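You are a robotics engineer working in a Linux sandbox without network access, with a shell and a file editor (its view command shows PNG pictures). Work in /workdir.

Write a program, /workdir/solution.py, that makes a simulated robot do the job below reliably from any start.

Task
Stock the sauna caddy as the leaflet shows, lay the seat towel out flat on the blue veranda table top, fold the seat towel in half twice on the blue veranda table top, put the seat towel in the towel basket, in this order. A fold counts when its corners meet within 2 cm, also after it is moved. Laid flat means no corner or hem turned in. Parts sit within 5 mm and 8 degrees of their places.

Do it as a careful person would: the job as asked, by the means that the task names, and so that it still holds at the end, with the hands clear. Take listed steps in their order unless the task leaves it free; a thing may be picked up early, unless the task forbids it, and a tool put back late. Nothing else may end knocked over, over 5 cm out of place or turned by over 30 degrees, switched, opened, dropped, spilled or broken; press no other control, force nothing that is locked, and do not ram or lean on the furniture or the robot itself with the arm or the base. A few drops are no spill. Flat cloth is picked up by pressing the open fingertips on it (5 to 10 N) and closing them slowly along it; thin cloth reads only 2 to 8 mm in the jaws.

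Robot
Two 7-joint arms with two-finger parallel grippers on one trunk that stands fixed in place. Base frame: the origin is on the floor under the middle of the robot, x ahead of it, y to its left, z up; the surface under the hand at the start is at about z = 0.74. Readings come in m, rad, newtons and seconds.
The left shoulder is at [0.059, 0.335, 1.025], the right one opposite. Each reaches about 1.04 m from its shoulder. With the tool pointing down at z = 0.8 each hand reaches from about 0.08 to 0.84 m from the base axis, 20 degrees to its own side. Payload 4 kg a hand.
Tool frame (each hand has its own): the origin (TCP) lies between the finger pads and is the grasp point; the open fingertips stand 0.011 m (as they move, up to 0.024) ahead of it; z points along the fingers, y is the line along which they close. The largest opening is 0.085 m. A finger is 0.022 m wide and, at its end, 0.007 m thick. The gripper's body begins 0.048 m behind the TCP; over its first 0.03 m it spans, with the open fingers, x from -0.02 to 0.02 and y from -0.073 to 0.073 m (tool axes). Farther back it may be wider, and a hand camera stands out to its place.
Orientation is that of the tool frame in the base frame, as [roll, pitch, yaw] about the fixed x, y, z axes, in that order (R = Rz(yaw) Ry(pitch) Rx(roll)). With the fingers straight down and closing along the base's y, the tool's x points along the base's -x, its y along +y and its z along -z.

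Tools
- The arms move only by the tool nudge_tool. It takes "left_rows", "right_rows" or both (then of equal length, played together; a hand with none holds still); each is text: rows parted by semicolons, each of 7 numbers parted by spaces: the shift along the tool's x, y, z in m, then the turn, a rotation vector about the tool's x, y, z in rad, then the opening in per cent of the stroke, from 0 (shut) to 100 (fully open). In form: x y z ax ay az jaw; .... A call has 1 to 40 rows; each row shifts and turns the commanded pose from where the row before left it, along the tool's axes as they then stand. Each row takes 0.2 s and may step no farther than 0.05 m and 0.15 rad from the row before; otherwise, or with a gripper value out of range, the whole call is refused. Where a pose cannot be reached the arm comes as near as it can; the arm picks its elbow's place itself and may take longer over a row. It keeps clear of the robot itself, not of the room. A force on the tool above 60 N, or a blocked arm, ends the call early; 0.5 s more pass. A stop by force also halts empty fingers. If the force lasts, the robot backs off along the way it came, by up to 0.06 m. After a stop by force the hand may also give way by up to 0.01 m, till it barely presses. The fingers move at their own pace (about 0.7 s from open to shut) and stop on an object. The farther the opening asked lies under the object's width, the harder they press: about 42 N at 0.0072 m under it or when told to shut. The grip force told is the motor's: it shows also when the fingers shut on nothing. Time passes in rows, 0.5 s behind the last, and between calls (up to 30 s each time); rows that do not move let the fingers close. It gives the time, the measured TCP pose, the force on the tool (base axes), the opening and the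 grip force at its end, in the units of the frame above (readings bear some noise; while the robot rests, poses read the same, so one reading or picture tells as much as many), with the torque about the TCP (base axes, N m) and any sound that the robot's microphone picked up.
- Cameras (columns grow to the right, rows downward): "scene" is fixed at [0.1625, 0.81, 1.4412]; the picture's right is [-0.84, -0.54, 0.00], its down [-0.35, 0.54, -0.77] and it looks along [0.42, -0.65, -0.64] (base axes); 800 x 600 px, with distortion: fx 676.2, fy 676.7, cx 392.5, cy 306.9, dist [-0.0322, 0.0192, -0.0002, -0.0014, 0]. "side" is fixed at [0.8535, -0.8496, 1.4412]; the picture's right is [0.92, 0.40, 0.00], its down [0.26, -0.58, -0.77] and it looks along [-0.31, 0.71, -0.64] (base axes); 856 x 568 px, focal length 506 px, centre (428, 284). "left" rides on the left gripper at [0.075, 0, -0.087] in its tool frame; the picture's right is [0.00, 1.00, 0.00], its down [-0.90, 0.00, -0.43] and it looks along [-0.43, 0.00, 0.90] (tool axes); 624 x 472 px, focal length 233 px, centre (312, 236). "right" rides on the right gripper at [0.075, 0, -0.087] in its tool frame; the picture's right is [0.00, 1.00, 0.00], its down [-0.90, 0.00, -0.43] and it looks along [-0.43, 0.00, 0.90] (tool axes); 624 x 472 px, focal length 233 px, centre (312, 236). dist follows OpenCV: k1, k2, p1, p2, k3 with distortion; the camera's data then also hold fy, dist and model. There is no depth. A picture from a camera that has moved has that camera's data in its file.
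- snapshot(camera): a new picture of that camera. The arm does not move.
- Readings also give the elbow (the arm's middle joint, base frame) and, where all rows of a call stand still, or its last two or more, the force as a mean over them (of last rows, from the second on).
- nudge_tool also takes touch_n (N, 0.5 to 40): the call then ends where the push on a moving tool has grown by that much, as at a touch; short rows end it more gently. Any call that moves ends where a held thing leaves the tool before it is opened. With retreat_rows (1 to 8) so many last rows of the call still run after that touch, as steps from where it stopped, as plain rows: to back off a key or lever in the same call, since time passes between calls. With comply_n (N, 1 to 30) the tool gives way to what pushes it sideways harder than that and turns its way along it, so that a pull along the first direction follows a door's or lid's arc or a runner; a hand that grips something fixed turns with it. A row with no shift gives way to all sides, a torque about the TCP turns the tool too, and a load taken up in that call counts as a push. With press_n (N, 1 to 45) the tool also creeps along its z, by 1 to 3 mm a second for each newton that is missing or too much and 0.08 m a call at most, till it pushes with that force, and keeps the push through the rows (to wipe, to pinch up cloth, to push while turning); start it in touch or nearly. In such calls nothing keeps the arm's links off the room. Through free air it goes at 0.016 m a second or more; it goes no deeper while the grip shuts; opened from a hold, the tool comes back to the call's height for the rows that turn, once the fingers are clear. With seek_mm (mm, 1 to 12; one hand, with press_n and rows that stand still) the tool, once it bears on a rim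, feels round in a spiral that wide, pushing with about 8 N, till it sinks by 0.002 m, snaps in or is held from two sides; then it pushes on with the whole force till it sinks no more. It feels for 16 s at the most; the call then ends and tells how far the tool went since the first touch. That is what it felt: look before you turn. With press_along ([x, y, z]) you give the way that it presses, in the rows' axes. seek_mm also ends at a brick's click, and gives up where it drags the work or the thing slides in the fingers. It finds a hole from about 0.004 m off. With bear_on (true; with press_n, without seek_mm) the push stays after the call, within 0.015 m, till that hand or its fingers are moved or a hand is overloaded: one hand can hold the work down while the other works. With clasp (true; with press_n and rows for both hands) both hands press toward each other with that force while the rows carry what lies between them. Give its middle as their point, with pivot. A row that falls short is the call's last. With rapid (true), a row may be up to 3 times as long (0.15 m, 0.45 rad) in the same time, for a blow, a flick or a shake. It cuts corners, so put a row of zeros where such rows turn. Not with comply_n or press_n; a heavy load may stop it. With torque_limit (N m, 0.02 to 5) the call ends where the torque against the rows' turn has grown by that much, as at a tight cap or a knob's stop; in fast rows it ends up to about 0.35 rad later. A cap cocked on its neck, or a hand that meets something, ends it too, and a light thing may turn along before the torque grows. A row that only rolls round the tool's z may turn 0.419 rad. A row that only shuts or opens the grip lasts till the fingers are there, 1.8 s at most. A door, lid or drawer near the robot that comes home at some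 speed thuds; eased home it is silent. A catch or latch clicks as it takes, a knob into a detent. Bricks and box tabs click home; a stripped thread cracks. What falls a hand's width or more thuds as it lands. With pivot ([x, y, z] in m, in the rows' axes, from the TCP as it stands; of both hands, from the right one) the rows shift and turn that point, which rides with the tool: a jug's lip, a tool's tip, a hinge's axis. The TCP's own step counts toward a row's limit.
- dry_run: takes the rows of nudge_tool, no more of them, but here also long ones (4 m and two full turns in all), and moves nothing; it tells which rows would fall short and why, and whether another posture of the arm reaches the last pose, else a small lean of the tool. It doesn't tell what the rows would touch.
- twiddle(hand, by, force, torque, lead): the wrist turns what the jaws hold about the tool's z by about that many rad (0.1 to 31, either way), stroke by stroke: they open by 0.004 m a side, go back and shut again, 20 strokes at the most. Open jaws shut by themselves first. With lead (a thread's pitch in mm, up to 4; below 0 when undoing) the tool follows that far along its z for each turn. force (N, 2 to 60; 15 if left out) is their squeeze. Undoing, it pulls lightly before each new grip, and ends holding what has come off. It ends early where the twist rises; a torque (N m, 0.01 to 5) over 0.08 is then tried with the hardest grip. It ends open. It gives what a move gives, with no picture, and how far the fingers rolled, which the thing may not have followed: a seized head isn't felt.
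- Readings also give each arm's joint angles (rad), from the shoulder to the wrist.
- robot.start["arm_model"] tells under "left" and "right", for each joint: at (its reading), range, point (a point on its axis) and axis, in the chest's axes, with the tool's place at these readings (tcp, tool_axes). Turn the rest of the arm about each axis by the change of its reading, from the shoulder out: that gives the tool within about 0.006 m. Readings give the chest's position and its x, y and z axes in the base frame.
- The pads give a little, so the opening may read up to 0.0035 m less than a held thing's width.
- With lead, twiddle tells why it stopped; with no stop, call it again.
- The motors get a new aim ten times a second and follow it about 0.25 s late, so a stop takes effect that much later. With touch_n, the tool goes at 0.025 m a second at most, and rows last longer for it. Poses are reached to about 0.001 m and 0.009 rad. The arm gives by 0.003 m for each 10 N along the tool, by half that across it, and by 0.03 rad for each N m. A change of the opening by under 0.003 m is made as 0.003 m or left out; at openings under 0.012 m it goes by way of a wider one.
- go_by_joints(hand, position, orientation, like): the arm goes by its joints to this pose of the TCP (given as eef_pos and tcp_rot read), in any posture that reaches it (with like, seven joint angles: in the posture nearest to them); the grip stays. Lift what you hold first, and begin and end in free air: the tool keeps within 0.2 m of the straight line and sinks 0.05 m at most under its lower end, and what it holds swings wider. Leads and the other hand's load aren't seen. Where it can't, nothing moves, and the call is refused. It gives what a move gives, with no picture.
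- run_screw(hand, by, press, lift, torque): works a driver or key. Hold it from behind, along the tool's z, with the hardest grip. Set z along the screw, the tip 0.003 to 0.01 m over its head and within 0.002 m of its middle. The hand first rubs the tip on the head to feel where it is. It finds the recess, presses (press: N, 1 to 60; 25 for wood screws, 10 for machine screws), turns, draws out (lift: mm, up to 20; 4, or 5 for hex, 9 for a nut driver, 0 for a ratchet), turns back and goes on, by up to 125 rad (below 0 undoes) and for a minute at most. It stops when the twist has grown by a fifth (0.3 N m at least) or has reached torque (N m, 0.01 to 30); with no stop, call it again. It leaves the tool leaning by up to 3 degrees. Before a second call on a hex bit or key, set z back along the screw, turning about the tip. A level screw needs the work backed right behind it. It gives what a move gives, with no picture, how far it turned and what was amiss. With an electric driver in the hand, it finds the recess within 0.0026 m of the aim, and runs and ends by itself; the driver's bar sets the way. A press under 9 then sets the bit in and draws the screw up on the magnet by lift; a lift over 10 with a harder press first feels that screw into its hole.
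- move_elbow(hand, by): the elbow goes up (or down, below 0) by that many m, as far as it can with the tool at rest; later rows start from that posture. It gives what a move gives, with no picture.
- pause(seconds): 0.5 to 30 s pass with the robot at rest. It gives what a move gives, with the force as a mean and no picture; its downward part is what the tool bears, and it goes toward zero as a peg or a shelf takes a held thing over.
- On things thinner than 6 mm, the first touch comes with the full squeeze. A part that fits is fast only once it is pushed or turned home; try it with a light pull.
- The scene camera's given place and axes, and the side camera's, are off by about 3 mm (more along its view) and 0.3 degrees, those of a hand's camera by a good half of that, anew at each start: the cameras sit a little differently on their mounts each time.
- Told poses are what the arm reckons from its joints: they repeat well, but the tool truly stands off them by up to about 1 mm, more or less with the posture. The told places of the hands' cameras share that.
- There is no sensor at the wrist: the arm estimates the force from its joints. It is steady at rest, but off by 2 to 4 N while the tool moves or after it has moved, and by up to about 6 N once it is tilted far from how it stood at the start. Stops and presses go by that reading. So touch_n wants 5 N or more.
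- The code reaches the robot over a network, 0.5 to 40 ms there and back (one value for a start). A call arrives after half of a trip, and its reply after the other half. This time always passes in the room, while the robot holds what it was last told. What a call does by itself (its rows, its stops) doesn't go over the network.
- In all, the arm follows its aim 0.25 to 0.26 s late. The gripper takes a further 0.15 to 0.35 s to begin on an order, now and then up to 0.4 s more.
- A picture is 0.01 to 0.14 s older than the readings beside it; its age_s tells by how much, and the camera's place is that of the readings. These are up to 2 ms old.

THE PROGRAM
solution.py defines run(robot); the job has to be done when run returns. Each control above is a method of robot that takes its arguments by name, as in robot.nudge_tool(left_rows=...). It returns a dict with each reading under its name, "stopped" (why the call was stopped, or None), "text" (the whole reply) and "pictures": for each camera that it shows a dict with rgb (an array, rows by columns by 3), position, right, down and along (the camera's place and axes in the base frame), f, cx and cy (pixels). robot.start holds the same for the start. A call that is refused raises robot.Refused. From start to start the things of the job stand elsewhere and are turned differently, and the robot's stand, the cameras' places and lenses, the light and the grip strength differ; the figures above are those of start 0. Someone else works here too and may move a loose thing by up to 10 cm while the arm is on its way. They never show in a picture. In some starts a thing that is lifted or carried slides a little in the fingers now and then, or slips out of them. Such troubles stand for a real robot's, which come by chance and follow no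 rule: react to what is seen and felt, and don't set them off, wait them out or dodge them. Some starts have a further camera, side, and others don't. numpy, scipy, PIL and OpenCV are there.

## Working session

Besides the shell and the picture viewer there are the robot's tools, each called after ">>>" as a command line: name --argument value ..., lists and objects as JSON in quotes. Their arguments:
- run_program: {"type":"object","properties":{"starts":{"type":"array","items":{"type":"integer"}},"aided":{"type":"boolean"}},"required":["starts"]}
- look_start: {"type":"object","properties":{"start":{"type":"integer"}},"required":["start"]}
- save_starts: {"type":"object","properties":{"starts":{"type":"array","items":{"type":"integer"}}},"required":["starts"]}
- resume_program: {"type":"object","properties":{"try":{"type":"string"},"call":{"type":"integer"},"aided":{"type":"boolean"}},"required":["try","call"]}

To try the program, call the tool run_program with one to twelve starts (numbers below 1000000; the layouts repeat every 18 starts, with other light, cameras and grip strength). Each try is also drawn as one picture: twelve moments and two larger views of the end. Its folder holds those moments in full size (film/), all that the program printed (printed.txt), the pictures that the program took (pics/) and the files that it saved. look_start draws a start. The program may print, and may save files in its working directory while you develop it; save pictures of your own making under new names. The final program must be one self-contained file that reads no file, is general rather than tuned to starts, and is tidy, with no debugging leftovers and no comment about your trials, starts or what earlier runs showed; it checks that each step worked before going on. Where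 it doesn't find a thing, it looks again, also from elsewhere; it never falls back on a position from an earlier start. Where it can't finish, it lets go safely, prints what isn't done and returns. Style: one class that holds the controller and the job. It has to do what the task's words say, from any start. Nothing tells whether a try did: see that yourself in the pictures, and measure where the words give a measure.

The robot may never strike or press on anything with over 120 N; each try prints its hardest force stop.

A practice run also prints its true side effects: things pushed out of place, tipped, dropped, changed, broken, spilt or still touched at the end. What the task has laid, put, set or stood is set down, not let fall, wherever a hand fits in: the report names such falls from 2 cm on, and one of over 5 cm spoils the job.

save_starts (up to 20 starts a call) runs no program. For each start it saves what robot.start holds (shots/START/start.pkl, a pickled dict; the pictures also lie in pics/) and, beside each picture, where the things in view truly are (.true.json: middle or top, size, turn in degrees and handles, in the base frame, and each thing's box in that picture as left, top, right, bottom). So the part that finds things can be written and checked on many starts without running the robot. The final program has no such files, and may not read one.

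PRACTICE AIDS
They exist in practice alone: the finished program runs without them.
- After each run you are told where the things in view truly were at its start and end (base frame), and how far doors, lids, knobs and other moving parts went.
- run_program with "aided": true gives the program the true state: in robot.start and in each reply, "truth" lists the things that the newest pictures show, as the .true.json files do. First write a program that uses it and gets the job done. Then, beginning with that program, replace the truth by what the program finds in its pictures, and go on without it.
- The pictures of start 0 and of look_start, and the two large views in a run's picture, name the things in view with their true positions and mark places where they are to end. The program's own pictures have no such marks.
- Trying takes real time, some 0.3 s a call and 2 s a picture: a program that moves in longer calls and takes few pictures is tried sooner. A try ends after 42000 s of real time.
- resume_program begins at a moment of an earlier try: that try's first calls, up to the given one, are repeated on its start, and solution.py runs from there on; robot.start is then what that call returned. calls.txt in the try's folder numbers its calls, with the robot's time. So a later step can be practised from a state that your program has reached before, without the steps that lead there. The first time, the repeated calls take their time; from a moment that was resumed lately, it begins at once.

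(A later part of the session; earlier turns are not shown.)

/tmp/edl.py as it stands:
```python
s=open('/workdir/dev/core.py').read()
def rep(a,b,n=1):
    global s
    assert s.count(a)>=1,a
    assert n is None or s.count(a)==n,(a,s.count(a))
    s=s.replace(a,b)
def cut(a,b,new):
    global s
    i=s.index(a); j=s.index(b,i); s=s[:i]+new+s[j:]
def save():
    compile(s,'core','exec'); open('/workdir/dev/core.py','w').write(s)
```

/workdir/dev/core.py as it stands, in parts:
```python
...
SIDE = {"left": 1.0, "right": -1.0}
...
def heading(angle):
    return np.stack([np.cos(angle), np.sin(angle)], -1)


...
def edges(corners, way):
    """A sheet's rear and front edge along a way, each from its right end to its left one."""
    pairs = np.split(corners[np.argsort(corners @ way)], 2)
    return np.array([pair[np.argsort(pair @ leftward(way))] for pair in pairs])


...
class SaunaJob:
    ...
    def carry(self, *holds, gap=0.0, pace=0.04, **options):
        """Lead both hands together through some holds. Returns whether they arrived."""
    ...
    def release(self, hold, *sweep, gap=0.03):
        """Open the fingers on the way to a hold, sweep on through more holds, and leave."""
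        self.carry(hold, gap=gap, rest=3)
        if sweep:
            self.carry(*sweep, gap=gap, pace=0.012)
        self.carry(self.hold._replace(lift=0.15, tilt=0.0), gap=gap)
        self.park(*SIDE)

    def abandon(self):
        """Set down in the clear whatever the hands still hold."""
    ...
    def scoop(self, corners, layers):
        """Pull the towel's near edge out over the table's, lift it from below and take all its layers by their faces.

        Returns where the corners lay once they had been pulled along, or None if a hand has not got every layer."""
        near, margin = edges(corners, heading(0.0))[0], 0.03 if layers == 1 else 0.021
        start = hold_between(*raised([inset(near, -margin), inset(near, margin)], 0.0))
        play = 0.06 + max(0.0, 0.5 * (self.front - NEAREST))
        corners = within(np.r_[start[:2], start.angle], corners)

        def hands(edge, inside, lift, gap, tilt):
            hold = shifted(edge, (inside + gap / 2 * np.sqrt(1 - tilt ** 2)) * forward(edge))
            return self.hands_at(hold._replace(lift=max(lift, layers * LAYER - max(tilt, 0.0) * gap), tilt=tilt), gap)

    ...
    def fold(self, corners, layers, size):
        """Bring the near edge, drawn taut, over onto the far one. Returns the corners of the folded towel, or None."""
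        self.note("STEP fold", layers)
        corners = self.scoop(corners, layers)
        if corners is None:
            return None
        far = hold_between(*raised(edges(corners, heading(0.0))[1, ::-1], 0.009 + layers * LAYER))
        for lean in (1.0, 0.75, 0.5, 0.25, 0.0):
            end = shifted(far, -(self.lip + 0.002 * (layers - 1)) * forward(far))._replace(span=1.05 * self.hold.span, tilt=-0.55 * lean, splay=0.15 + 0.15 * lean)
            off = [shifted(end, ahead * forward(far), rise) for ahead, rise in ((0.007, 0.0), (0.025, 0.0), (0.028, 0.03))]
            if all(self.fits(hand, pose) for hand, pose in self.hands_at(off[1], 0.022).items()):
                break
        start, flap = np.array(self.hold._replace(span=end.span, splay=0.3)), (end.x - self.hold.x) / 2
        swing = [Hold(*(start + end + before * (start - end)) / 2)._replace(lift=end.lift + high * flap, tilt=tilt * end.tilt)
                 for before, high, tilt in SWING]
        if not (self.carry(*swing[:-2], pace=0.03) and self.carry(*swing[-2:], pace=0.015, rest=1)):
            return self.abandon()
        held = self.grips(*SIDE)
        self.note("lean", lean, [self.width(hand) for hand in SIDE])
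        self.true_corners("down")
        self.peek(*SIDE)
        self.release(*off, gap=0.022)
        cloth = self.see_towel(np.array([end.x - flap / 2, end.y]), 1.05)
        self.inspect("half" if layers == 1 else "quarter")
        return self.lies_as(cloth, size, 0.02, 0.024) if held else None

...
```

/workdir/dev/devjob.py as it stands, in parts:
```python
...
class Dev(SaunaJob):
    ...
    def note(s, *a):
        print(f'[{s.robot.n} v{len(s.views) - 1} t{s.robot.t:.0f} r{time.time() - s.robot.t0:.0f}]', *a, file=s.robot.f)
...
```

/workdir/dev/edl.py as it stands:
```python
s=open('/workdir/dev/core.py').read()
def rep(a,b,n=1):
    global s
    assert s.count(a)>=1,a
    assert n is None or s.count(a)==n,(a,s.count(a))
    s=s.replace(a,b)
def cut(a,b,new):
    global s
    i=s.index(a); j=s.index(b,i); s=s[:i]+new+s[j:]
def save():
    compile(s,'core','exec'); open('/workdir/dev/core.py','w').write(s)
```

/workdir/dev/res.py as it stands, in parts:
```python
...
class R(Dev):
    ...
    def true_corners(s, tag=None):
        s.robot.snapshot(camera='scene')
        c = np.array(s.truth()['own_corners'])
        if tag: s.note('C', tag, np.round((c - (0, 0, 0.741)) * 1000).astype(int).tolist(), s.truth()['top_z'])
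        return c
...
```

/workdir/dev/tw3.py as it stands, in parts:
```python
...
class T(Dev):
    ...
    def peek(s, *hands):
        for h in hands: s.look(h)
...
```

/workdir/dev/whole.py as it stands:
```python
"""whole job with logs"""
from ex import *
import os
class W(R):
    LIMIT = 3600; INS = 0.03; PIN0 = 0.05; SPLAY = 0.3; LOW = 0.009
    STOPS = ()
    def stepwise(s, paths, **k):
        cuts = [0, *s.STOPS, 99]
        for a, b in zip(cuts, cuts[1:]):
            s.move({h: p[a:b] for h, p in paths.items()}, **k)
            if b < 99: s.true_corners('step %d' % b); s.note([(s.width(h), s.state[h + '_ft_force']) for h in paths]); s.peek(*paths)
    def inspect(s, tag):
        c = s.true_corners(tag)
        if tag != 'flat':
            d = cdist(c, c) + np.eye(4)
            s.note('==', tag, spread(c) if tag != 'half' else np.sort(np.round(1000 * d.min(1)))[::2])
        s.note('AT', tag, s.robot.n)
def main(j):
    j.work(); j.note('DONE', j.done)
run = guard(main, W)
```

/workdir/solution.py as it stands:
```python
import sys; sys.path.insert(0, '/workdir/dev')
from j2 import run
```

View /workdir/v/a.png

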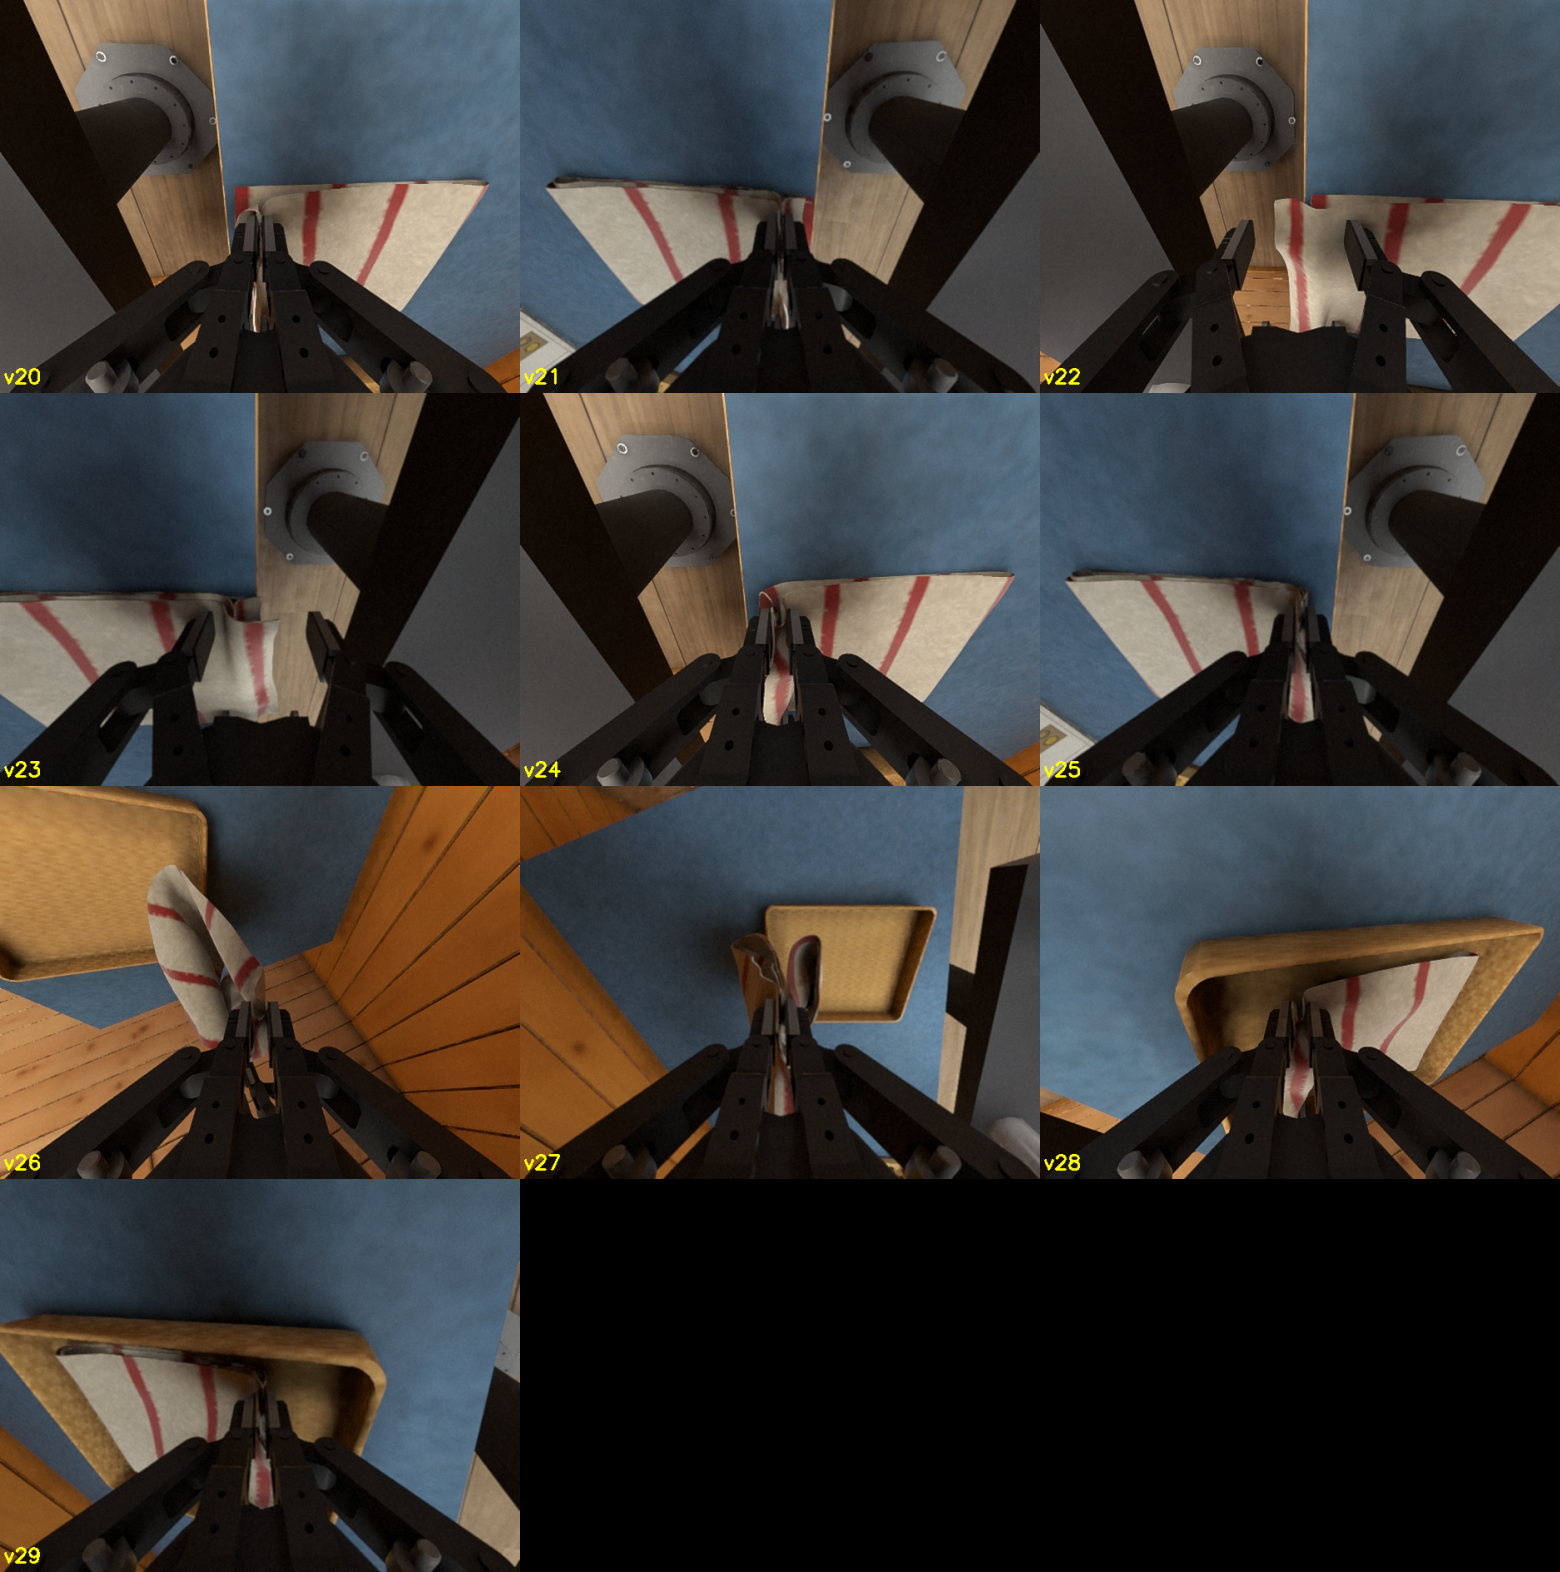

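```bash
cd /workdir/dev; cat > e_.py <<'EOF'
from edl import *
rep('0.002 * (layers - 1)', '0.012 * (layers - 1)')
rep('''        if not (self.carry(*swing[:-2], pace=0.03) and self.carry(*swing[-2:], pace=0.015, rest=1)):
            return self.abandon()
''', '''        self.note("aim", np.round(1000 * corners).tolist(), np.round(end, 4))
        if not self.carry(*swing[:-2], pace=0.03, rest=1):
            return self.abandon()
        self.true_corners("over")
        self.peek(*SIDE)
        if not self.carry(*swing[-2:], pace=0.015, rest=1):
            return self.abandon()
''')
rep('''        self.carry(self.hold._replace(lift=0.15, tilt=0.0), gap=gap)
''', '''        self.carry(self.hold._replace(lift=0.15, tilt=0.0), gap=gap)
        self.peek(*SIDE if gap < 0.025 else ())
''')
rep('''        near, margin = edges(corners, heading(0.0))[0], 0.03 if''', '''        self.note("seen", np.round(1000 * corners).tolist())
        near, margin = edges(corners, heading(0.0))[0], 0.03 if''')
save()
EOF
python3 e_.py; sed -i 's/LIMIT = 3600/LIMIT = 4200/' whole.py; cat devjob.py | head -70; printf "import sys; sys.path.insert(0, '/workdir/dev')\nfrom whole import run\n" > ../solution.py; python3 ft.py 113_start58
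```

```text
import sys, pickle, time, json, traceback
sys.path.insert(0, '/workdir/dev')
from core import *
import core
np.set_printoptions(suppress=True, linewidth=200, precision=4)
NAMES = {'first can': 'berry cordial can', 'second can': 'berry cordial can', 'green bottle': 'green scent bottle', 'brown bottle': 'brown scent bottle',
         'grey bottle': 'grey scent bottle', 'balm pot': 'foot balm pot', 'soap': 'round yellow soap', 'brush': 'round bath brush'}

def watchdog(limit):
    """Ends a practice try that takes too long."""
    import threading, os, signal, faulthandler
    def late(*a): raise TimeoutError('watchdog')
    try:
        signal.signal(signal.SIGALRM, late); signal.alarm(int(limit))
    except ValueError:
        pass
    t = threading.Timer(limit + 120, lambda: os._exit(3)); t.daemon = True; t.start()

class Spy:
    """Logs every call of the robot."""
    def __init__(s, robot):
        s._r = robot; s.start = robot.start; s.Refused = robot.Refused; s.n = 0; s.truth = robot.start.get('truth'); s.t = robot.start.get('t', 0)
        s.f = open('log.txt', 'w', buffering=1); s.t0 = time.time()
    def __getattr__(s, name):
        fn = getattr(s._r, name)
        def call(**kw):
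            r = fn(**kw); s.n += 1
            if r.get('truth') and (name == 'snapshot' or not s.truth): s.truth = r['truth']
            s.t = r.get('t', s.t)
            if r.get('stopped') and 'as much as was asked' not in r['stopped']: print(f'  [{s.n}] STOP', r['stopped'][:200], file=s.f)
            for l in r['text'].split('\n'):
                if name != 'dry_run' and any(k in l for k in ('out of reach', 'sound', 'heard', 'thud', 'click')): print(f'  [{s.n}] !!', l[:200], file=s.f)
            return r
        return call

class Dev(SaunaJob):
    LIMIT = 3300
    def __init__(s, robot):
        s.views = []; watchdog(s.LIMIT)
        super().__init__(Spy(robot))
    def note(s, *a):
        print(f'[{s.robot.n} v{len(s.views) - 1} t{s.robot.t:.0f} r{time.time() - s.robot.t0:.0f}]', *a, file=s.robot.f)
    def look(s, hand):
        v = super().look(hand)
        s.views.append(dict(hand=hand, tool=v['tool'], gap=s.width(hand), truth=s.robot.truth, mount=s.mount[hand].copy(), n=s.robot.n, goal=dict(s.goal),
                            tools={h: s.tool(h) for h in SIDE}, by=sys._getframe(1).f_code.co_name))
        v['index'] = len(s.views) - 1; s.save()
        return v
    def save(s):
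        pickle.dump(s.views, open('views.pkl', 'wb'))
    def things(s, name):
        return [t for t in s.robot.truth if t['name'] == name] if s.robot.truth else []
113_start58 0.274 [ 113  225    9 -626   44] [  27  154   12 -521   30] [  27  173   12 -638    4]
```

>>> run_program --starts '[72,73,74,75,77,78,80,81,83,84,87,88]' --aided true

```text
start 72: the program ran to its end; ended at 710 s after 399 calls; force stops 0; side effects: none; picture: runs/127_start72/film.png
truly, at the start (base frame, m): sauna caddy middle [0.623, 0.397, 0.751], turned -97.0 degrees; brown scent bottle middle [0.557, 0.236, 0.785], turned -179.0 degrees; green scent bottle middle [0.739, 0.134, 0.785], turned -42.0 degrees; grey scent bottle middle [0.589, 0.069, 0.785], turned 160.0 degrees; foot balm pot middle [0.453, 0.126, 0.766], turned 87.0 degrees; round yellow soap middle [0.47, -0.024, 0.758], turned 64.0 degrees; round bath brush middle [0.493, 0.202, 0.773], turned 22.0 degrees; berry cordial can middle [0.609, 0.159, 0.786], turned -103.0 degrees; berry cordial can middle [0.716, 0.054, 0.786], turned 119.0 degrees; seat towel middle [0.546, -0.115, 0.759], its own corners [[0.556, -0.01, 0.741], [0.611, -0.158, 0.741], [0.492, -0.23, 0.742], [0.447, -0.063, 0.756]], 27% lying open; blue veranda table top top [0.72, -0.05, 0.74], turned -90.0 degrees; towel basket top [0.595, -0.42, 0.745], turned -90.0 degrees; towel basket middle [0.595, -0.42, 0.76], turned -90.0 degrees
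truly, at the end (base frame, m): sauna caddy middle [0.623, 0.397, 0.751], turned -97.0 degrees; brown scent bottle middle [0.672, 0.428, 0.793], turned -142.0 degrees; green scent bottle middle [0.663, 0.357, 0.793], turned -4.0 degrees; grey scent bottle middle [0.594, 0.437, 0.793], turned 159.0 degrees; foot balm pot middle [0.586, 0.367, 0.774], turned 86.0 degrees; round yellow soap middle [0.517, 0.446, 0.766], turned 64.0 degrees; round bath brush middle [0.509, 0.377, 0.781], turned 27.0 degrees; berry cordial can middle [0.748, 0.419, 0.794], turned -102.0 degrees; berry cordial can middle [0.739, 0.348, 0.794], turned 104.0 degrees; seat towel middle [0.588, -0.412, 0.75], its own corners [[0.492, -0.504, 0.752], [0.51, -0.49, 0.746], [0.511, -0.495, 0.75], [0.5, -0.489, 0.746]], 26% lying open; blue veranda table top top [0.72, -0.05, 0.74], turned -90.0 degrees; towel basket top [0.595, -0.42, 0.745], turned -90.0 degrees; towel basket middle [0.595, -0.42, 0.76], turned -90.0 degrees

start 73: the program ran to its end; ended at 1207 s after 627 calls; force stops 0; side effects: none; picture: runs/127_start73/film.png
truly, at the start (base frame, m): sauna caddy middle [0.561, 0.389, 0.751], turned -28.0 degrees; brown scent bottle middle [0.429, -0.008, 0.785], turned 22.0 degrees; green scent bottle middle [0.731, 0.097, 0.785], turned 148.0 degrees; grey scent bottle middle [0.512, 0.038, 0.785], turned -38.0 degrees; foot balm pot middle [0.36, 0.183, 0.766], turned 151.0 degrees; round yellow soap middle [0.371, 0.062, 0.758], turned -112.0 degrees; round bath brush middle [0.584, 0.117, 0.773], turned 130.0 degrees; berry cordial can middle [0.466, 0.115, 0.786], turned -96.0 degrees; berry cordial can middle [0.605, 0.026, 0.786], turned -14.0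 degrees; seat towel middle [0.497, -0.165, 0.759], its own corners [[0.506, -0.06, 0.741], [0.561, -0.208, 0.741], [0.442, -0.28, 0.742], [0.397, -0.113, 0.756]], 27% lying open; blue veranda table top top [0.67, -0.1, 0.74], turned -90.0 degrees; towel basket top [0.617, -0.441, 0.745], turned -89.0 degrees
truly, at the end (base frame, m): sauna caddy middle [0.561, 0.389, 0.751], turned -28.0 degrees; brown scent bottle middle [0.55, 0.443, 0.793], turned -84.0 degrees; green scent bottle middle [0.611, 0.411, 0.793], turned -175.0 degrees; grey scent bottle middle [0.514, 0.375, 0.793], turned -38.0 degrees; foot balm pot middle [0.576, 0.344, 0.774], turned 151.0 degrees; round yellow soap middle [0.477, 0.307, 0.766], turned -112.0 degrees; round bath brush middle [0.54, 0.274, 0.781], turned 130.0 degrees; berry cordial can middle [0.587, 0.512, 0.794], turned -96.0 degrees; berry cordial can middle [0.648, 0.479, 0.794], turned -14.0 degrees; seat towel middle [0.589, -0.437, 0.752], its own corners [[0.506, -0.526, 0.747], [0.491, -0.512, 0.753], [0.494, -0.512, 0.754], [0.507, -0.518, 0.746]], 24% lying open; blue veranda table top top [0.67, -0.1, 0.74], turned -90.0 degrees; towel basket top [0.617, -0.441, 0.745], turned -89.0 degrees

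start 74: the program ran to its end; ended at 332 s after 143 calls; force stops 0; side effects: none; picture: runs/127_start74/film.png
truly, at the start (base frame, m): sauna caddy middle [0.458, 0.451, 0.751], turned -72.0 degrees; brown scent bottle middle [0.56, 0.113, 0.785], turned 12.0 degrees; green scent bottle middle [0.623, 0.136, 0.785], turned -70.0 degrees; grey scent bottle middle [0.398, 0.045, 0.785], turned -65.0 degrees; foot balm pot middle [0.278, 0.171, 0.766], turned 80.0 degrees; round yellow soap middle [0.312, 0.008, 0.758], turned 90.0 degrees; round bath brush middle [0.351, 0.141, 0.773], turned 159.0 degrees; berry cordial can middle [0.452, 0.178, 0.786], turned 37.0 degrees; berry cordial can middle [0.546, 0.035, 0.786], turned 141.0 degrees; seat towel middle [0.396, -0.115, 0.759], its own corners [[0.406, -0.01, 0.741], [0.461, -0.158, 0.741], [0.342, -0.231, 0.742], [0.297, -0.064, 0.756]], 27% lying open; blue veranda table top top [0.57, -0.05, 0.74], turned -90.0 degrees; towel basket top [0.52, -0.409, 0.745], turned -95.0 degrees; sauna caddy leaflet middle [0.767, 0.287, 0.873], turned -89.0 degrees; towel basket middle [0.52, -0.409, 0.76], turned -95.0 degrees
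truly, at the end (base frame, m): sauna caddy middle [0.458, 0.451, 0.751], turned -72.0 degrees; brown scent bottle middle [0.56, 0.113, 0.785], turned 12.0 degrees; green scent bottle middle [0.623, 0.136, 0.785], turned -70.0 degrees; grey scent bottle middle [0.398, 0.045, 0.785], turned -65.0 degrees; foot balm pot middle [0.278, 0.171, 0.766], turned 80.0 degrees; round yellow soap middle [0.312, 0.008, 0.758], turned 90.0 degrees; round bath brush middle [0.351, 0.141, 0.773], turned 159.0 degrees; berry cordial can middle [0.562, 0.522, 0.794], turned 37.0 degrees; berry cordial can middle [0.601, -0.017, 0.766], turned -52.0 degrees; seat towel middle [0.396, -0.115, 0.759], its own corners [[0.406, -0.01, 0.741], [0.461, -0.158, 0.741], [0.342, -0.231, 0.742], [0.297, -0.064, 0.756]], 27% lying open; blue veranda table top top [0.57, -0.05, 0.74], turned -90.0 degrees; towel basket top [0.52, -0.409, 0.745], turned -95.0 degrees; towel basket middle [0.52, -0.409, 0.76], turned -95.0 degrees
Not done: stock the caddy; lay the towel flat; fold it once; fold it again; put it in the basket

start 75: the program ran to its end; ended at 614 s after 350 calls; force stops 0; side effects: none; picture: runs/127_start75/film.png
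truly, at the start (base frame, m): sauna caddy middle [0.473, 0.561, 0.751], turned 115.0 degrees; brown scent bottle middle [0.479, 0.303, 0.785], turned 155.0 degrees; green scent bottle middle [0.588, 0.142, 0.785], turned 103.0 degrees; grey scent bottle middle [0.608, 0.213, 0.785], turned -35.0 degrees; foot balm pot middle [0.351, 0.342, 0.766], turned 102.0 degrees; round yellow soap middle [0.411, 0.202, 0.758], turned -47.0 degrees; round bath brush middle [0.508, 0.208, 0.773], turned 154.0 degrees; berry cordial can middle [0.285, 0.179, 0.786], turned 116.0 degrees; berry cordial can middle [0.569, 0.308, 0.786], turned 21.0 degrees; seat towel middle [0.446, 0.035, 0.759], its own corners [[0.456, 0.14, 0.741], [0.511, -0.008, 0.741], [0.392, -0.08, 0.742], [0.347, 0.087, 0.756]], 27% lying open; towel basket top [0.465, -0.278, 0.745], turned -90.0 degrees; towel basket middle [0.465, -0.278, 0.76], turned -90.0 degrees; sauna caddy leaflet middle [0.825, 0.49, 0.873], turned -81.0 degrees
truly, at the end (base frame, m): sauna caddy middle [0.473, 0.561, 0.751], turned 115.0 degrees; brown scent bottle middle [0.448, 0.51, 0.793], turned 170.0 degrees; green scent bottle middle [0.419, 0.575, 0.793], turned 43.0 degrees; grey scent bottle middle [0.52, 0.543, 0.793], turned -28.0 degrees; foot balm pot middle [0.49, 0.607, 0.774], turned 103.0 degrees; round yellow soap middle [0.589, 0.575, 0.766], turned -46.0 degrees; round bath brush middle [0.559, 0.639, 0.781], turned 169.0 degrees; berry cordial can middle [0.35, 0.544, 0.794], turned 78.0 degrees; berry cordial can middle [0.379, 0.479, 0.794], turned 21.0 degrees; seat towel middle [0.45, -0.254, 0.751], its own corners [[0.365, -0.328, 0.75], [0.391, -0.24, 0.746], [0.335, -0.352, 0.746], [0.353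, -0.338, 0.749]], 28% lying open; blue veranda table top top [0.62, 0.1, 0.74], turned -90.0 degrees; towel basket top [0.465, -0.278, 0.745], turned -90.0 degrees; towel basket middle [0.465, -0.278, 0.76], turned -90.0 degrees

start 77: the program ran to its end; ended at 1020 s after 534 calls; force stops 0; side effects: none; picture: runs/127_start77/film.png
truly, at the start (base frame, m): sauna caddy middle [0.569, 0.392, 0.751], turned -88.0 degrees; brown scent bottle middle [0.616, 0.081, 0.785], turned 59.0 degrees; green scent bottle middle [0.62, 0.273, 0.785], turned -117.0 degrees; grey scent bottle middle [0.61, 0.181, 0.785], turned 14.0 degrees; foot balm pot middle [0.376, 0.205, 0.766], turned -93.0 degrees; round yellow soap middle [0.472, 0.158, 0.758], turned 172.0 degrees; round bath brush middle [0.534, 0.226, 0.773], turned -5.0 degrees; berry cordial can middle [0.727, 0.202, 0.786], turned -2.0 degrees; berry cordial can middle [0.712, 0.085, 0.786], turned -1.0 degrees; seat towel middle [0.496, -0.065, 0.759], its own corners [[0.506, 0.04, 0.741], [0.561, -0.108, 0.741], [0.442, -0.181, 0.742], [0.397, -0.014, 0.756]], 27% lying open; blue veranda table top top [0.67, 0.0, 0.74], turned -90.0 degrees; towel basket top [0.483, -0.354, 0.745], turned -87.0 degrees; towel basket middle [0.483, -0.354, 0.76], turned -87.0 degrees; sauna caddy leaflet middle [0.879, 0.236, 0.873], turned -89.0 degrees
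truly, at the end (base frame, m): sauna caddy middle [0.569, 0.392, 0.751], turned -88.0 degrees; brown scent bottle middle [0.611, 0.428, 0.793], turned 66.0 degrees; green scent bottle middle [0.613, 0.359, 0.793], turned -170.0 degrees; grey scent bottle middle [0.533, 0.424, 0.793], turned 44.0 degrees; foot balm pot middle [0.537, 0.355, 0.774], turned -93.0 degrees; round yellow soap middle [0.457, 0.422, 0.766], turned 172.0 degrees; round bath brush middle [0.459, 0.351, 0.781], turned -5.0 degrees; berry cordial can middle [0.688, 0.43, 0.794], turned -2.0 degrees; berry cordial can middle [0.692, 0.361, 0.794], turned -83.0 degrees; seat towel middle [0.468, -0.355, 0.749], its own corners [[0.359, -0.437, 0.75], [0.355, -0.417, 0.746], [0.362, -0.421, 0.746], [0.36, -0.398, 0.764]], 27% lying open; blue veranda table top top [0.67, 0.0, 0.74], turned -90.0 degrees; towel basket top [0.483, -0.354, 0.745], turned -87.0 degrees; towel basket middle [0.483, -0.354, 0.76], turned -87.0 degrees

start 78: the program ran to its end; ended at 627 s after 341 calls; force stops 0; side effects: none; picture: runs/127_start78/film.png
truly, at the start (base frame, m): sauna caddy middle [0.451, 0.451, 0.751], turned -91.0 degrees; brown scent bottle middle [0.365, 0.175, 0.785], turned -151.0 degrees; green scent bottle middle [0.666, 0.126, 0.785], turned 7.0 degrees; grey scent bottle middle [0.394, 0.267, 0.785], turned -158.0 degrees; foot balm pot middle [0.291, 0.272, 0.766], turned -63.0 degrees; round yellow soap middle [0.266, 0.157, 0.758], turned 153.0 degrees; round bath brush middle [0.615, 0.046, 0.773], turned -133.0 degrees; berry cordial can middle [0.445, 0.151, 0.786], turned 104.0 degrees; berry cordial can middle [0.474, 0.238, 0.786], turned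 122.0 degrees; seat towel middle [0.396, -0.065, 0.759], its own corners [[0.406, 0.04, 0.741], [0.461, -0.108, 0.741], [0.342, -0.18, 0.742], [0.297, -0.013, 0.756]], 27% lying open; blue veranda table top top [0.57, 0.0, 0.74], turned -90.0 degrees; towel basket top [0.547, -0.383, 0.745], turned -81.0 degrees; sauna caddy leaflet middle [0.769, 0.409, 0.873], turned -90.0 degrees; towel basket middle [0.547, -0.383, 0.76], turned -81.0 degrees
truly, at the end (base frame, m): sauna caddy middle [0.451, 0.451, 0.751], turned -91.0 degrees; brown scent bottle middle [0.494, 0.485, 0.793], turned -46.0 degrees; green scent bottle middle [0.491, 0.414, 0.793], turned -68.0 degrees; grey scent bottle middle [0.418, 0.485, 0.793], turned -158.0 degrees; foot balm pot middle [0.417, 0.415, 0.774], turned -62.0 degrees; round yellow soap middle [0.339, 0.487, 0.766], turned 152.0 degrees; round bath brush middle [0.34, 0.417, 0.781], turned -132.0 degrees; berry cordial can middle [0.571, 0.411, 0.794], turned 89.0 degrees; berry cordial can middle [0.573, 0.483, 0.794], turned 121.0 degrees; seat towel middle [0.526, -0.382, 0.75], its own corners [[0.451, -0.485, 0.749], [0.442, -0.479, 0.746], [0.44, -0.479, 0.747], [0.448, -0.484, 0.748]], 26% lying open; blue veranda table top top [0.57, 0.0, 0.74], turned -90.0 degrees; towel basket top [0.547, -0.383, 0.745], turned -81.0 degrees; towel basket middle [0.547, -0.383, 0.76], turned -81.0 degrees

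start 80: the program ran to its end; ended at 780 s after 412 calls; force stops 0; side effects: none; picture: runs/127_start80/film.png
truly, at the start (base frame, m): sauna caddy middle [0.51, 0.428, 0.751], turned -89.0 degrees; brown scent bottle middle [0.55, 0.133, 0.785], turned -89.0 degrees; green scent bottle middle [0.524, 0.232, 0.785], turned 77.0 degrees; grey scent bottle middle [0.606, 0.053, 0.785], turned 131.0 degrees; foot balm pot middle [0.403, 0.138, 0.766], turned 31.0 degrees; round yellow soap middle [0.324, 0.039, 0.758], turned 140.0 degrees; round bath brush middle [0.484, 0.14, 0.773], turned 18.0 degrees; berry cordial can middle [0.535, 0.057, 0.786], turned 96.0 degrees; berry cordial can middle [0.433, 0.047, 0.786], turned -158.0 degrees; seat towel middle [0.446, -0.115, 0.759], its own corners [[0.456, -0.01, 0.741], [0.511, -0.158, 0.741], [0.392, -0.23, 0.742], [0.347, -0.063, 0.756]], 27% lying open; blue veranda table top top [0.62, -0.05, 0.74], turned -90.0 degrees; towel basket top [0.468, -0.425, 0.745], turned -107.0 degrees; towel basket middle [0.468, -0.425, 0.76], turned -107.0 degrees
truly, at the end (base frame, m): sauna caddy middle [0.51, 0.428, 0.751], turned -89.0 degrees; brown scent bottle middle [0.552, 0.463, 0.793], turned -44.0 degrees; green scent bottle middle [0.555, 0.394, 0.793], turned 39.0 degrees; grey scent bottle middle [0.477, 0.463, 0.793], turned 139.0 degrees; foot balm pot middle [0.477, 0.392, 0.774], turned 31.0 degrees; round yellow soap middle [0.399, 0.461, 0.766], turned 140.0 degrees; round bath brush middle [0.4, 0.391, 0.781], turned 18.0 degrees; berry cordial can middle [0.63, 0.464, 0.794], turned 97.0 degrees; berry cordial can middle [0.631, 0.395, 0.794], turned -127.0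 degrees; seat towel middle [0.458, -0.423, 0.749], its own corners [[0.327, -0.459, 0.754], [0.337, -0.471, 0.752], [0.336, -0.469, 0.75], [0.34, -0.459, 0.754]], 26% lying open; blue veranda table top top [0.62, -0.05, 0.74], turned -90.0 degrees; towel basket top [0.468, -0.425, 0.745], turned -107.0 degrees; towel basket middle [0.468, -0.425, 0.76], turned -107.0 degrees

start 81: the program ran to its end; ended at 687 s after 388 calls; force stops 0; side effects: none; picture: runs/127_start81/film.png
truly, at the start (base frame, m): sauna caddy middle [0.526, 0.373, 0.751], turned -91.0 degrees; brown scent bottle middle [0.524, 0.251, 0.785], turned -102.0 degrees; green scent bottle middle [0.686, 0.255, 0.785], turned -153.0 degrees; grey scent bottle middle [0.479, 0.152, 0.785], turned 40.0 degrees; foot balm pot middle [0.612, 0.245, 0.766], turned 69.0 degrees; round yellow soap middle [0.387, 0.031, 0.758], turned -149.0 degrees; round bath brush middle [0.582, 0.158, 0.773], turned 125.0 degrees; berry cordial can middle [0.648, -0.005, 0.786], turned 55.0 degrees; berry cordial can middle [0.666, 0.103, 0.786], turned -114.0 degrees; seat towel middle [0.496, -0.065, 0.759], its own corners [[0.506, 0.04, 0.741], [0.561, -0.108, 0.741], [0.442, -0.18, 0.742], [0.397, -0.014, 0.756]], 27% lying open; blue veranda table top top [0.67, 0.0, 0.74], turned -90.0 degrees; towel basket top [0.51, -0.347, 0.745], turned -94.0 degrees; towel basket middle [0.51, -0.347, 0.76], turned -94.0 degrees; sauna caddy leaflet middle [0.895, 0.327, 0.873], turned -89.0 degrees
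truly, at the end (base frame, m): sauna caddy middle [0.526, 0.373, 0.751], turned -91.0 degrees; brown scent bottle middle [0.569, 0.405, 0.793], turned -154.0 degrees; green scent bottle middle [0.568, 0.335, 0.793], turned -123.0 degrees; grey scent bottle middle [0.493, 0.407, 0.793], turned 38.0 degrees; foot balm pot middle [0.491, 0.337, 0.774], turned 90.0 degrees; round yellow soap middle [0.415, 0.409, 0.766], turned -146.0 degrees; round bath brush middle [0.415, 0.338, 0.781], turned 125.0 degrees; berry cordial can middle [0.644, 0.333, 0.794], turned -35.0 degrees; berry cordial can middle [0.648, 0.404, 0.794], turned -113.0 degrees; seat towel middle [0.489, -0.35, 0.749], its own corners [[0.379, -0.408, 0.753], [0.383, -0.421, 0.755], [0.378, -0.42, 0.748], [0.383, -0.408, 0.754]], 26% lying open; blue veranda table top top [0.67, 0.0, 0.74], turned -90.0 degrees; towel basket top [0.51, -0.347, 0.745], turned -94.0 degrees; towel basket middle [0.51, -0.347, 0.76], turned -94.0 degrees

start 83: the program ran to its end; ended at 358 s after 152 calls; force stops 0; side effects: none; picture: runs/127_start83/film.png
truly, at the start (base frame, m): sauna caddy middle [0.518, 0.431, 0.751], turned -89.0 degrees; brown scent bottle middle [0.473, 0.252, 0.785], turned -10.0 degrees; green scent bottle middle [0.456, 0.054, 0.785], turned 76.0 degrees; grey scent bottle middle [0.583, 0.138, 0.785], turned 20.0 degrees; foot balm pot middle [0.299, 0.191, 0.766], turned 135.0 degrees; round yellow soap middle [0.364, 0.019, 0.758], turned -65.0 degrees; round bath brush middle [0.482, 0.181, 0.773], turned -59.0 degrees; berry cordial can middle [0.591, 0.212, 0.786], turned 46.0 degrees; berry cordial can middle [0.641, -0.006, 0.786], turned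 26.0 degrees; seat towel middle [0.446, -0.115, 0.759], its own corners [[0.456, -0.01, 0.741], [0.511, -0.158, 0.741], [0.392, -0.23, 0.742], [0.347, -0.063, 0.756]], 27% lying open; blue veranda table top top [0.62, -0.05, 0.74], turned -90.0 degrees; towel basket top [0.538, -0.43, 0.745], turned -114.0 degrees; towel basket middle [0.538, -0.43, 0.76], turned -114.0 degrees
truly, at the end (base frame, m): sauna caddy middle [0.518, 0.431, 0.751], turned -89.0 degrees; brown scent bottle middle [0.473, 0.252, 0.785], turned -10.0 degrees; green scent bottle middle [0.456, 0.054, 0.785], turned 76.0 degrees; grey scent bottle middle [0.583, 0.138, 0.785], turned 20.0 degrees; foot balm pot middle [0.299, 0.191, 0.766], turned 135.0 degrees; round yellow soap middle [0.364, 0.019, 0.758], turned -65.0 degrees; round bath brush middle [0.432, 0.169, 0.773], turned -13.0 degrees; berry cordial can middle [0.516, 0.194, 0.766], turned 111.0 degrees; berry cordial can middle [0.637, 0.47, 0.794], turned 21.0 degrees; seat towel middle [0.446, -0.115, 0.759], its own corners [[0.456, -0.01, 0.741], [0.511, -0.158, 0.741], [0.392, -0.23, 0.742], [0.347, -0.063, 0.756]], 27% lying open; blue veranda table top top [0.62, -0.05, 0.74], turned -90.0 degrees; towel basket top [0.538, -0.43, 0.745], turned -114.0 degrees; towel basket middle [0.538, -0.43, 0.76], turned -114.0 degrees
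Not done: stock the caddy; lay the towel flat; fold it once; fold it again; put it in the basket

start 84: the program ran to its end; ended at 1455 s after 721 calls; force stops 0; side effects: none; picture: runs/127_start84/film.png
truly, at the start (base frame, m): sauna caddy middle [0.467, 0.405, 0.751], turned -106.0 degrees; brown scent bottle middle [0.365, 0.053, 0.785], turned -21.0 degrees; green scent bottle middle [0.593, 0.13, 0.785], turned -97.0 degrees; grey scent bottle middle [0.605, 0.191, 0.785], turned -51.0 degrees; foot balm pot middle [0.309, 0.153, 0.766], turned 176.0 degrees; round yellow soap middle [0.596, 0.03, 0.758], turned 32.0 degrees; round bath brush middle [0.281, 0.073, 0.773], turned -104.0 degrees; berry cordial can middle [0.476, 0.241, 0.786], turned 92.0 degrees; berry cordial can middle [0.479, 0.103, 0.786], turned 64.0 degrees; seat towel middle [0.396, -0.065, 0.759], its own corners [[0.406, 0.04, 0.741], [0.461, -0.108, 0.741], [0.342, -0.181, 0.742], [0.297, -0.014, 0.756]], 27% lying open; blue veranda table top top [0.57, 0.0, 0.74], turned -90.0 degrees; towel basket top [0.498, -0.393, 0.745], turned -77.0 degrees; sauna caddy leaflet middle [0.773, 0.359, 0.873], turned -89.0 degrees; towel basket middle [0.498, -0.393, 0.76], turned -77.0 degrees
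truly, at the end (base frame, m): sauna caddy middle [0.467, 0.405, 0.751], turned -106.0 degrees; brown scent bottle middle [0.518, 0.428, 0.793], turned -58.0 degrees; green scent bottle middle [0.499, 0.36, 0.793], turned -37.0 degrees; grey scent bottle middle [0.445, 0.448, 0.793], turned -51.0 degrees; foot balm pot middle [0.425, 0.38, 0.774], turned -177.0 degrees; round yellow soap middle [0.371, 0.469, 0.766], turned 32.0 degrees; round bath brush middle [0.351, 0.401, 0.781], turned -104.0 degrees; berry cordial can middle [0.573, 0.34, 0.794], turned -5.0 degrees; berry cordial can middle [0.592, 0.407, 0.794], turned 63.0 degrees; seat towel middle [0.476, -0.394, 0.75], its own corners [[0.408, -0.498, 0.752], [0.385, -0.49, 0.754], [0.406, -0.495, 0.747], [0.406, -0.494, 0.749]], 27% lying open; blue veranda table top top [0.57, 0.0, 0.74], turned -90.0 degrees; towel basket top [0.498, -0.393, 0.745], turned -77.0 degrees; towel basket middle [0.498, -0.393, 0.76], turned -77.0 degrees

start 87: the program ran to its end; ended at 660 s after 366 calls; force stops 0; side effects: none; picture: runs/127_start87/film.png
truly, at the start (base frame, m): sauna caddy middle [0.575, 0.432, 0.751], turned 130.0 degrees; brown scent bottle middle [0.452, 0.006, 0.785], turned 74.0 degrees; green scent bottle middle [0.684, -0.064, 0.785], turned 176.0 degrees; grey scent bottle middle [0.457, 0.066, 0.785], turned 70.0 degrees; foot balm pot middle [0.464, 0.151, 0.766], turned 89.0 degrees; round yellow soap middle [0.558, 0.054, 0.758], turned -31.0 degrees; round bath brush middle [0.597, 0.216, 0.773], turned -114.0 degrees; berry cordial can middle [0.685, 0.188, 0.786], turned -30.0 degrees; berry cordial can middle [0.657, 0.086, 0.786], turned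 -31.0 degrees; seat towel middle [0.546, -0.115, 0.759], its own corners [[0.556, -0.01, 0.741], [0.611, -0.158, 0.741], [0.492, -0.23, 0.742], [0.447, -0.064, 0.756]], 27% lying open; blue veranda table top top [0.72, -0.05, 0.74], turned -90.0 degrees; towel basket top [0.59, -0.401, 0.745], turned -96.0 degrees; towel basket middle [0.59, -0.401, 0.76], turned -96.0 degrees
truly, at the end (base frame, m): sauna caddy middle [0.575, 0.432, 0.751], turned 130.0 degrees; brown scent bottle middle [0.564, 0.377, 0.793], turned 81.0 degrees; green scent bottle middle [0.52, 0.431, 0.793], turned 101.0 degrees; grey scent bottle middle [0.624, 0.427, 0.793], turned 70.0 degrees; foot balm pot middle [0.579, 0.479, 0.774], turned 89.0 degrees; round yellow soap middle [0.683, 0.477, 0.766], turned -31.0 degrees; round bath brush middle [0.637, 0.531, 0.781], turned -114.0 degrees; berry cordial can middle [0.462, 0.379, 0.794], turned -82.0 degrees; berry cordial can middle [0.506, 0.326, 0.794], turned -31.0 degrees; seat towel middle [0.565, -0.392, 0.75], its own corners [[0.464, -0.463, 0.755], [0.452, -0.457, 0.749], [0.479, -0.468, 0.753], [0.457, -0.464, 0.75]], 26% lying open; blue veranda table top top [0.72, -0.05, 0.74], turned -90.0 degrees; towel basket top [0.59, -0.401, 0.745], turned -96.0 degrees; towel basket middle [0.59, -0.401, 0.76], turned -96.0 degrees

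start 88: the program ran to its end; ended at 675 s after 384 calls; force stops 0; side effects: none; picture: runs/127_start88/film.png
truly, at the start (base frame, m): sauna caddy middle [0.445, 0.461, 0.751], turned 91.0 degrees; brown scent bottle middle [0.456, 0.207, 0.785], turned 43.0 degrees; green scent bottle middle [0.512, 0.143, 0.785], turned -25.0 degrees; grey scent bottle middle [0.45, 0.066, 0.785], turned 73.0 degrees; foot balm pot middle [0.329, 0.278, 0.766], turned -107.0 degrees; round yellow soap middle [0.31, 0.101, 0.758], turned -97.0 degrees; round bath brush middle [0.378, 0.155, 0.773], turned 1.0 degrees; berry cordial can middle [0.502, 0.325, 0.786], turned 176.0 degrees; berry cordial can middle [0.656, -0.008, 0.786], turned 9.0 degrees; seat towel middle [0.396, -0.115, 0.759], its own corners [[0.406, -0.01, 0.741], [0.461, -0.158, 0.741], [0.342, -0.23, 0.742], [0.297, -0.063, 0.756]], 27% lying open; blue veranda table top top [0.57, -0.05, 0.74], turned -90.0 degrees; towel basket top [0.459, -0.416, 0.745], turned -84.0 degrees; sauna caddy leaflet middle [0.762, 0.265, 0.873], turned -91.0 degrees; towel basket middle [0.459, -0.416, 0.76], turned -84.0 degrees
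truly, at the end (base frame, m): sauna caddy middle [0.445, 0.461, 0.751], turned 91.0 degrees; brown scent bottle middle [0.403, 0.428, 0.793], turned 94.0 degrees; green scent bottle middle [0.402, 0.496, 0.793], turned 51.0 degrees; grey scent bottle middle [0.48, 0.429, 0.793], turned 73.0 degrees; foot balm pot middle [0.478, 0.499, 0.774], turned -108.0 degrees; round yellow soap middle [0.557, 0.429, 0.766], turned -97.0 degrees; round bath brush middle [0.556, 0.499, 0.781], turned 1.0 degrees; berry cordial can middle [0.325, 0.426, 0.794], turned 176.0 degrees; berry cordial can middle [0.324, 0.494, 0.794], turned 9.0 degrees; seat towel middle [0.455, -0.418, 0.75], its own corners [[0.362, -0.495, 0.746], [0.376, -0.508, 0.751], [0.374, -0.504, 0.75], [0.345, -0.493, 0.755]], 27% lying open; blue veranda table top top [0.57, -0.05, 0.74], turned -90.0 degrees; towel basket top [0.459, -0.416, 0.745], turned -84.0 degrees; towel basket middle [0.459, -0.416, 0.76], turned -84.0 degrees
```

```bash
cd /workdir; for d in runs/127_start*; do echo "## $d $(grep -o 'front [0-9.]\{5\}' $d/log.txt | tail -1)"; grep "==\|AT flat\|STOCKED\|DONE\|Traceback\| scooped \[0" $d/log.txt | sed 's/^\[[0-9]* v[0-9-]* t[0-9]* \(r[0-9]*\)\] \(AT\|DONE\)/\1 \2/; s/^\[[^]]*\] //; s/ None//; s/scooped /w/; s/0\.00//g' | tr '\n' ';'; echo; done
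```

```text
## runs/127_start72 front 0.373
STOCKED 1;r1449 AT flat 253;w[19, 19];== half [4. 7.];== half [4. 7.];w[35, 51];== quarter 34;== moved 33;w[32, 16];w[38, 19];w[67, 61];== stowed 23;r2487 DONE 5;
## runs/127_start73 front 0.325
STOCKED 1;r3232 AT flat 508;w[21, 0.0105];== half [ 5. 15.];== half [ 4. 14.];w[27, 0.012];== quarter 18;== moved 19;w[4, 44];== stowed 21;r3773 DONE 5;
## runs/127_start74 
STOCKED 0;r546 DONE 0;
## runs/127_start75 front 0.274
STOCKED 1;r1062 AT flat 218;w[17, 23];== half [13. 41.];== half [13. 40.];w[23, 23];== quarter 42;== moved 42;w[52, 32];w[49, 41];== stowed 125;r1975 DONE 5;
## runs/127_start77 front 0.325
STOCKED 1;r2643 AT flat 416;w[2, 2];== half [13. 21.];== half [12. 29.];w[2, 0.0124];== quarter 37;== moved 37;w[43, 65];== stowed 41;r3122 DONE 5;
## runs/127_start78 front 0.226
STOCKED 1;r1019 AT flat 218;w[21, 21];== half [2. 5.];== half [4. 5.];w[29, 29];== quarter 8;== moved 9;w[39, 44];== stowed 12;r1902 DONE 5;
## runs/127_start80 front 0.274
STOCKED 1;r2294 AT flat 291;w[17, 21];== half [ 4. 12.];== half [ 4. 12.];w[23, 23];== quarter 14;== moved 15;w[4, 4];== stowed 15;r2837 DONE 5;
## runs/127_start81 front 0.322
STOCKED 1;r1578 AT flat 269;w[2, 2];== half [ 6. 15.];== half [ 5. 15.];w[24, 27];== quarter 16;== moved 18;w[41, 68];== stowed 14;r2431 DONE 5;
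## runs/127_start83 
STOCKED 0;r575 DONE 0;
## runs/127_start84 front 0.223
STOCKED 1;r1541 AT flat 276;w[2, 23];== half [25. 37.];== half [23. 38.];w[29, 29];== quarter 49;r3626 AT flat 601;w[16, 16];== half [ 7. 15.];== half [ 6. 15.];w[29, 23];== quarter 13;== moved 15;w[4, 4];== stowed 24;r4149 DONE 5;
## runs/127_start87 front 0.376
STOCKED 1;r1306 AT flat 246;w[19, 19];== half [ 2. 12.];== half [ 2. 14.];w[24, 65];== quarter 22;== moved 22;w[43, 6];== stowed 29;r2164 DONE 5;
## runs/127_start88 front 0.223
STOCKED 1;r1410 AT flat 240;w[16, 19];== half [5. 6.];== half [5. 7.];w[35, 81];== quarter 42;== moved 43;w[32, 0.0116];w[59, 24];w[43, 43];== stowed 34;r2469 DONE 5;
```

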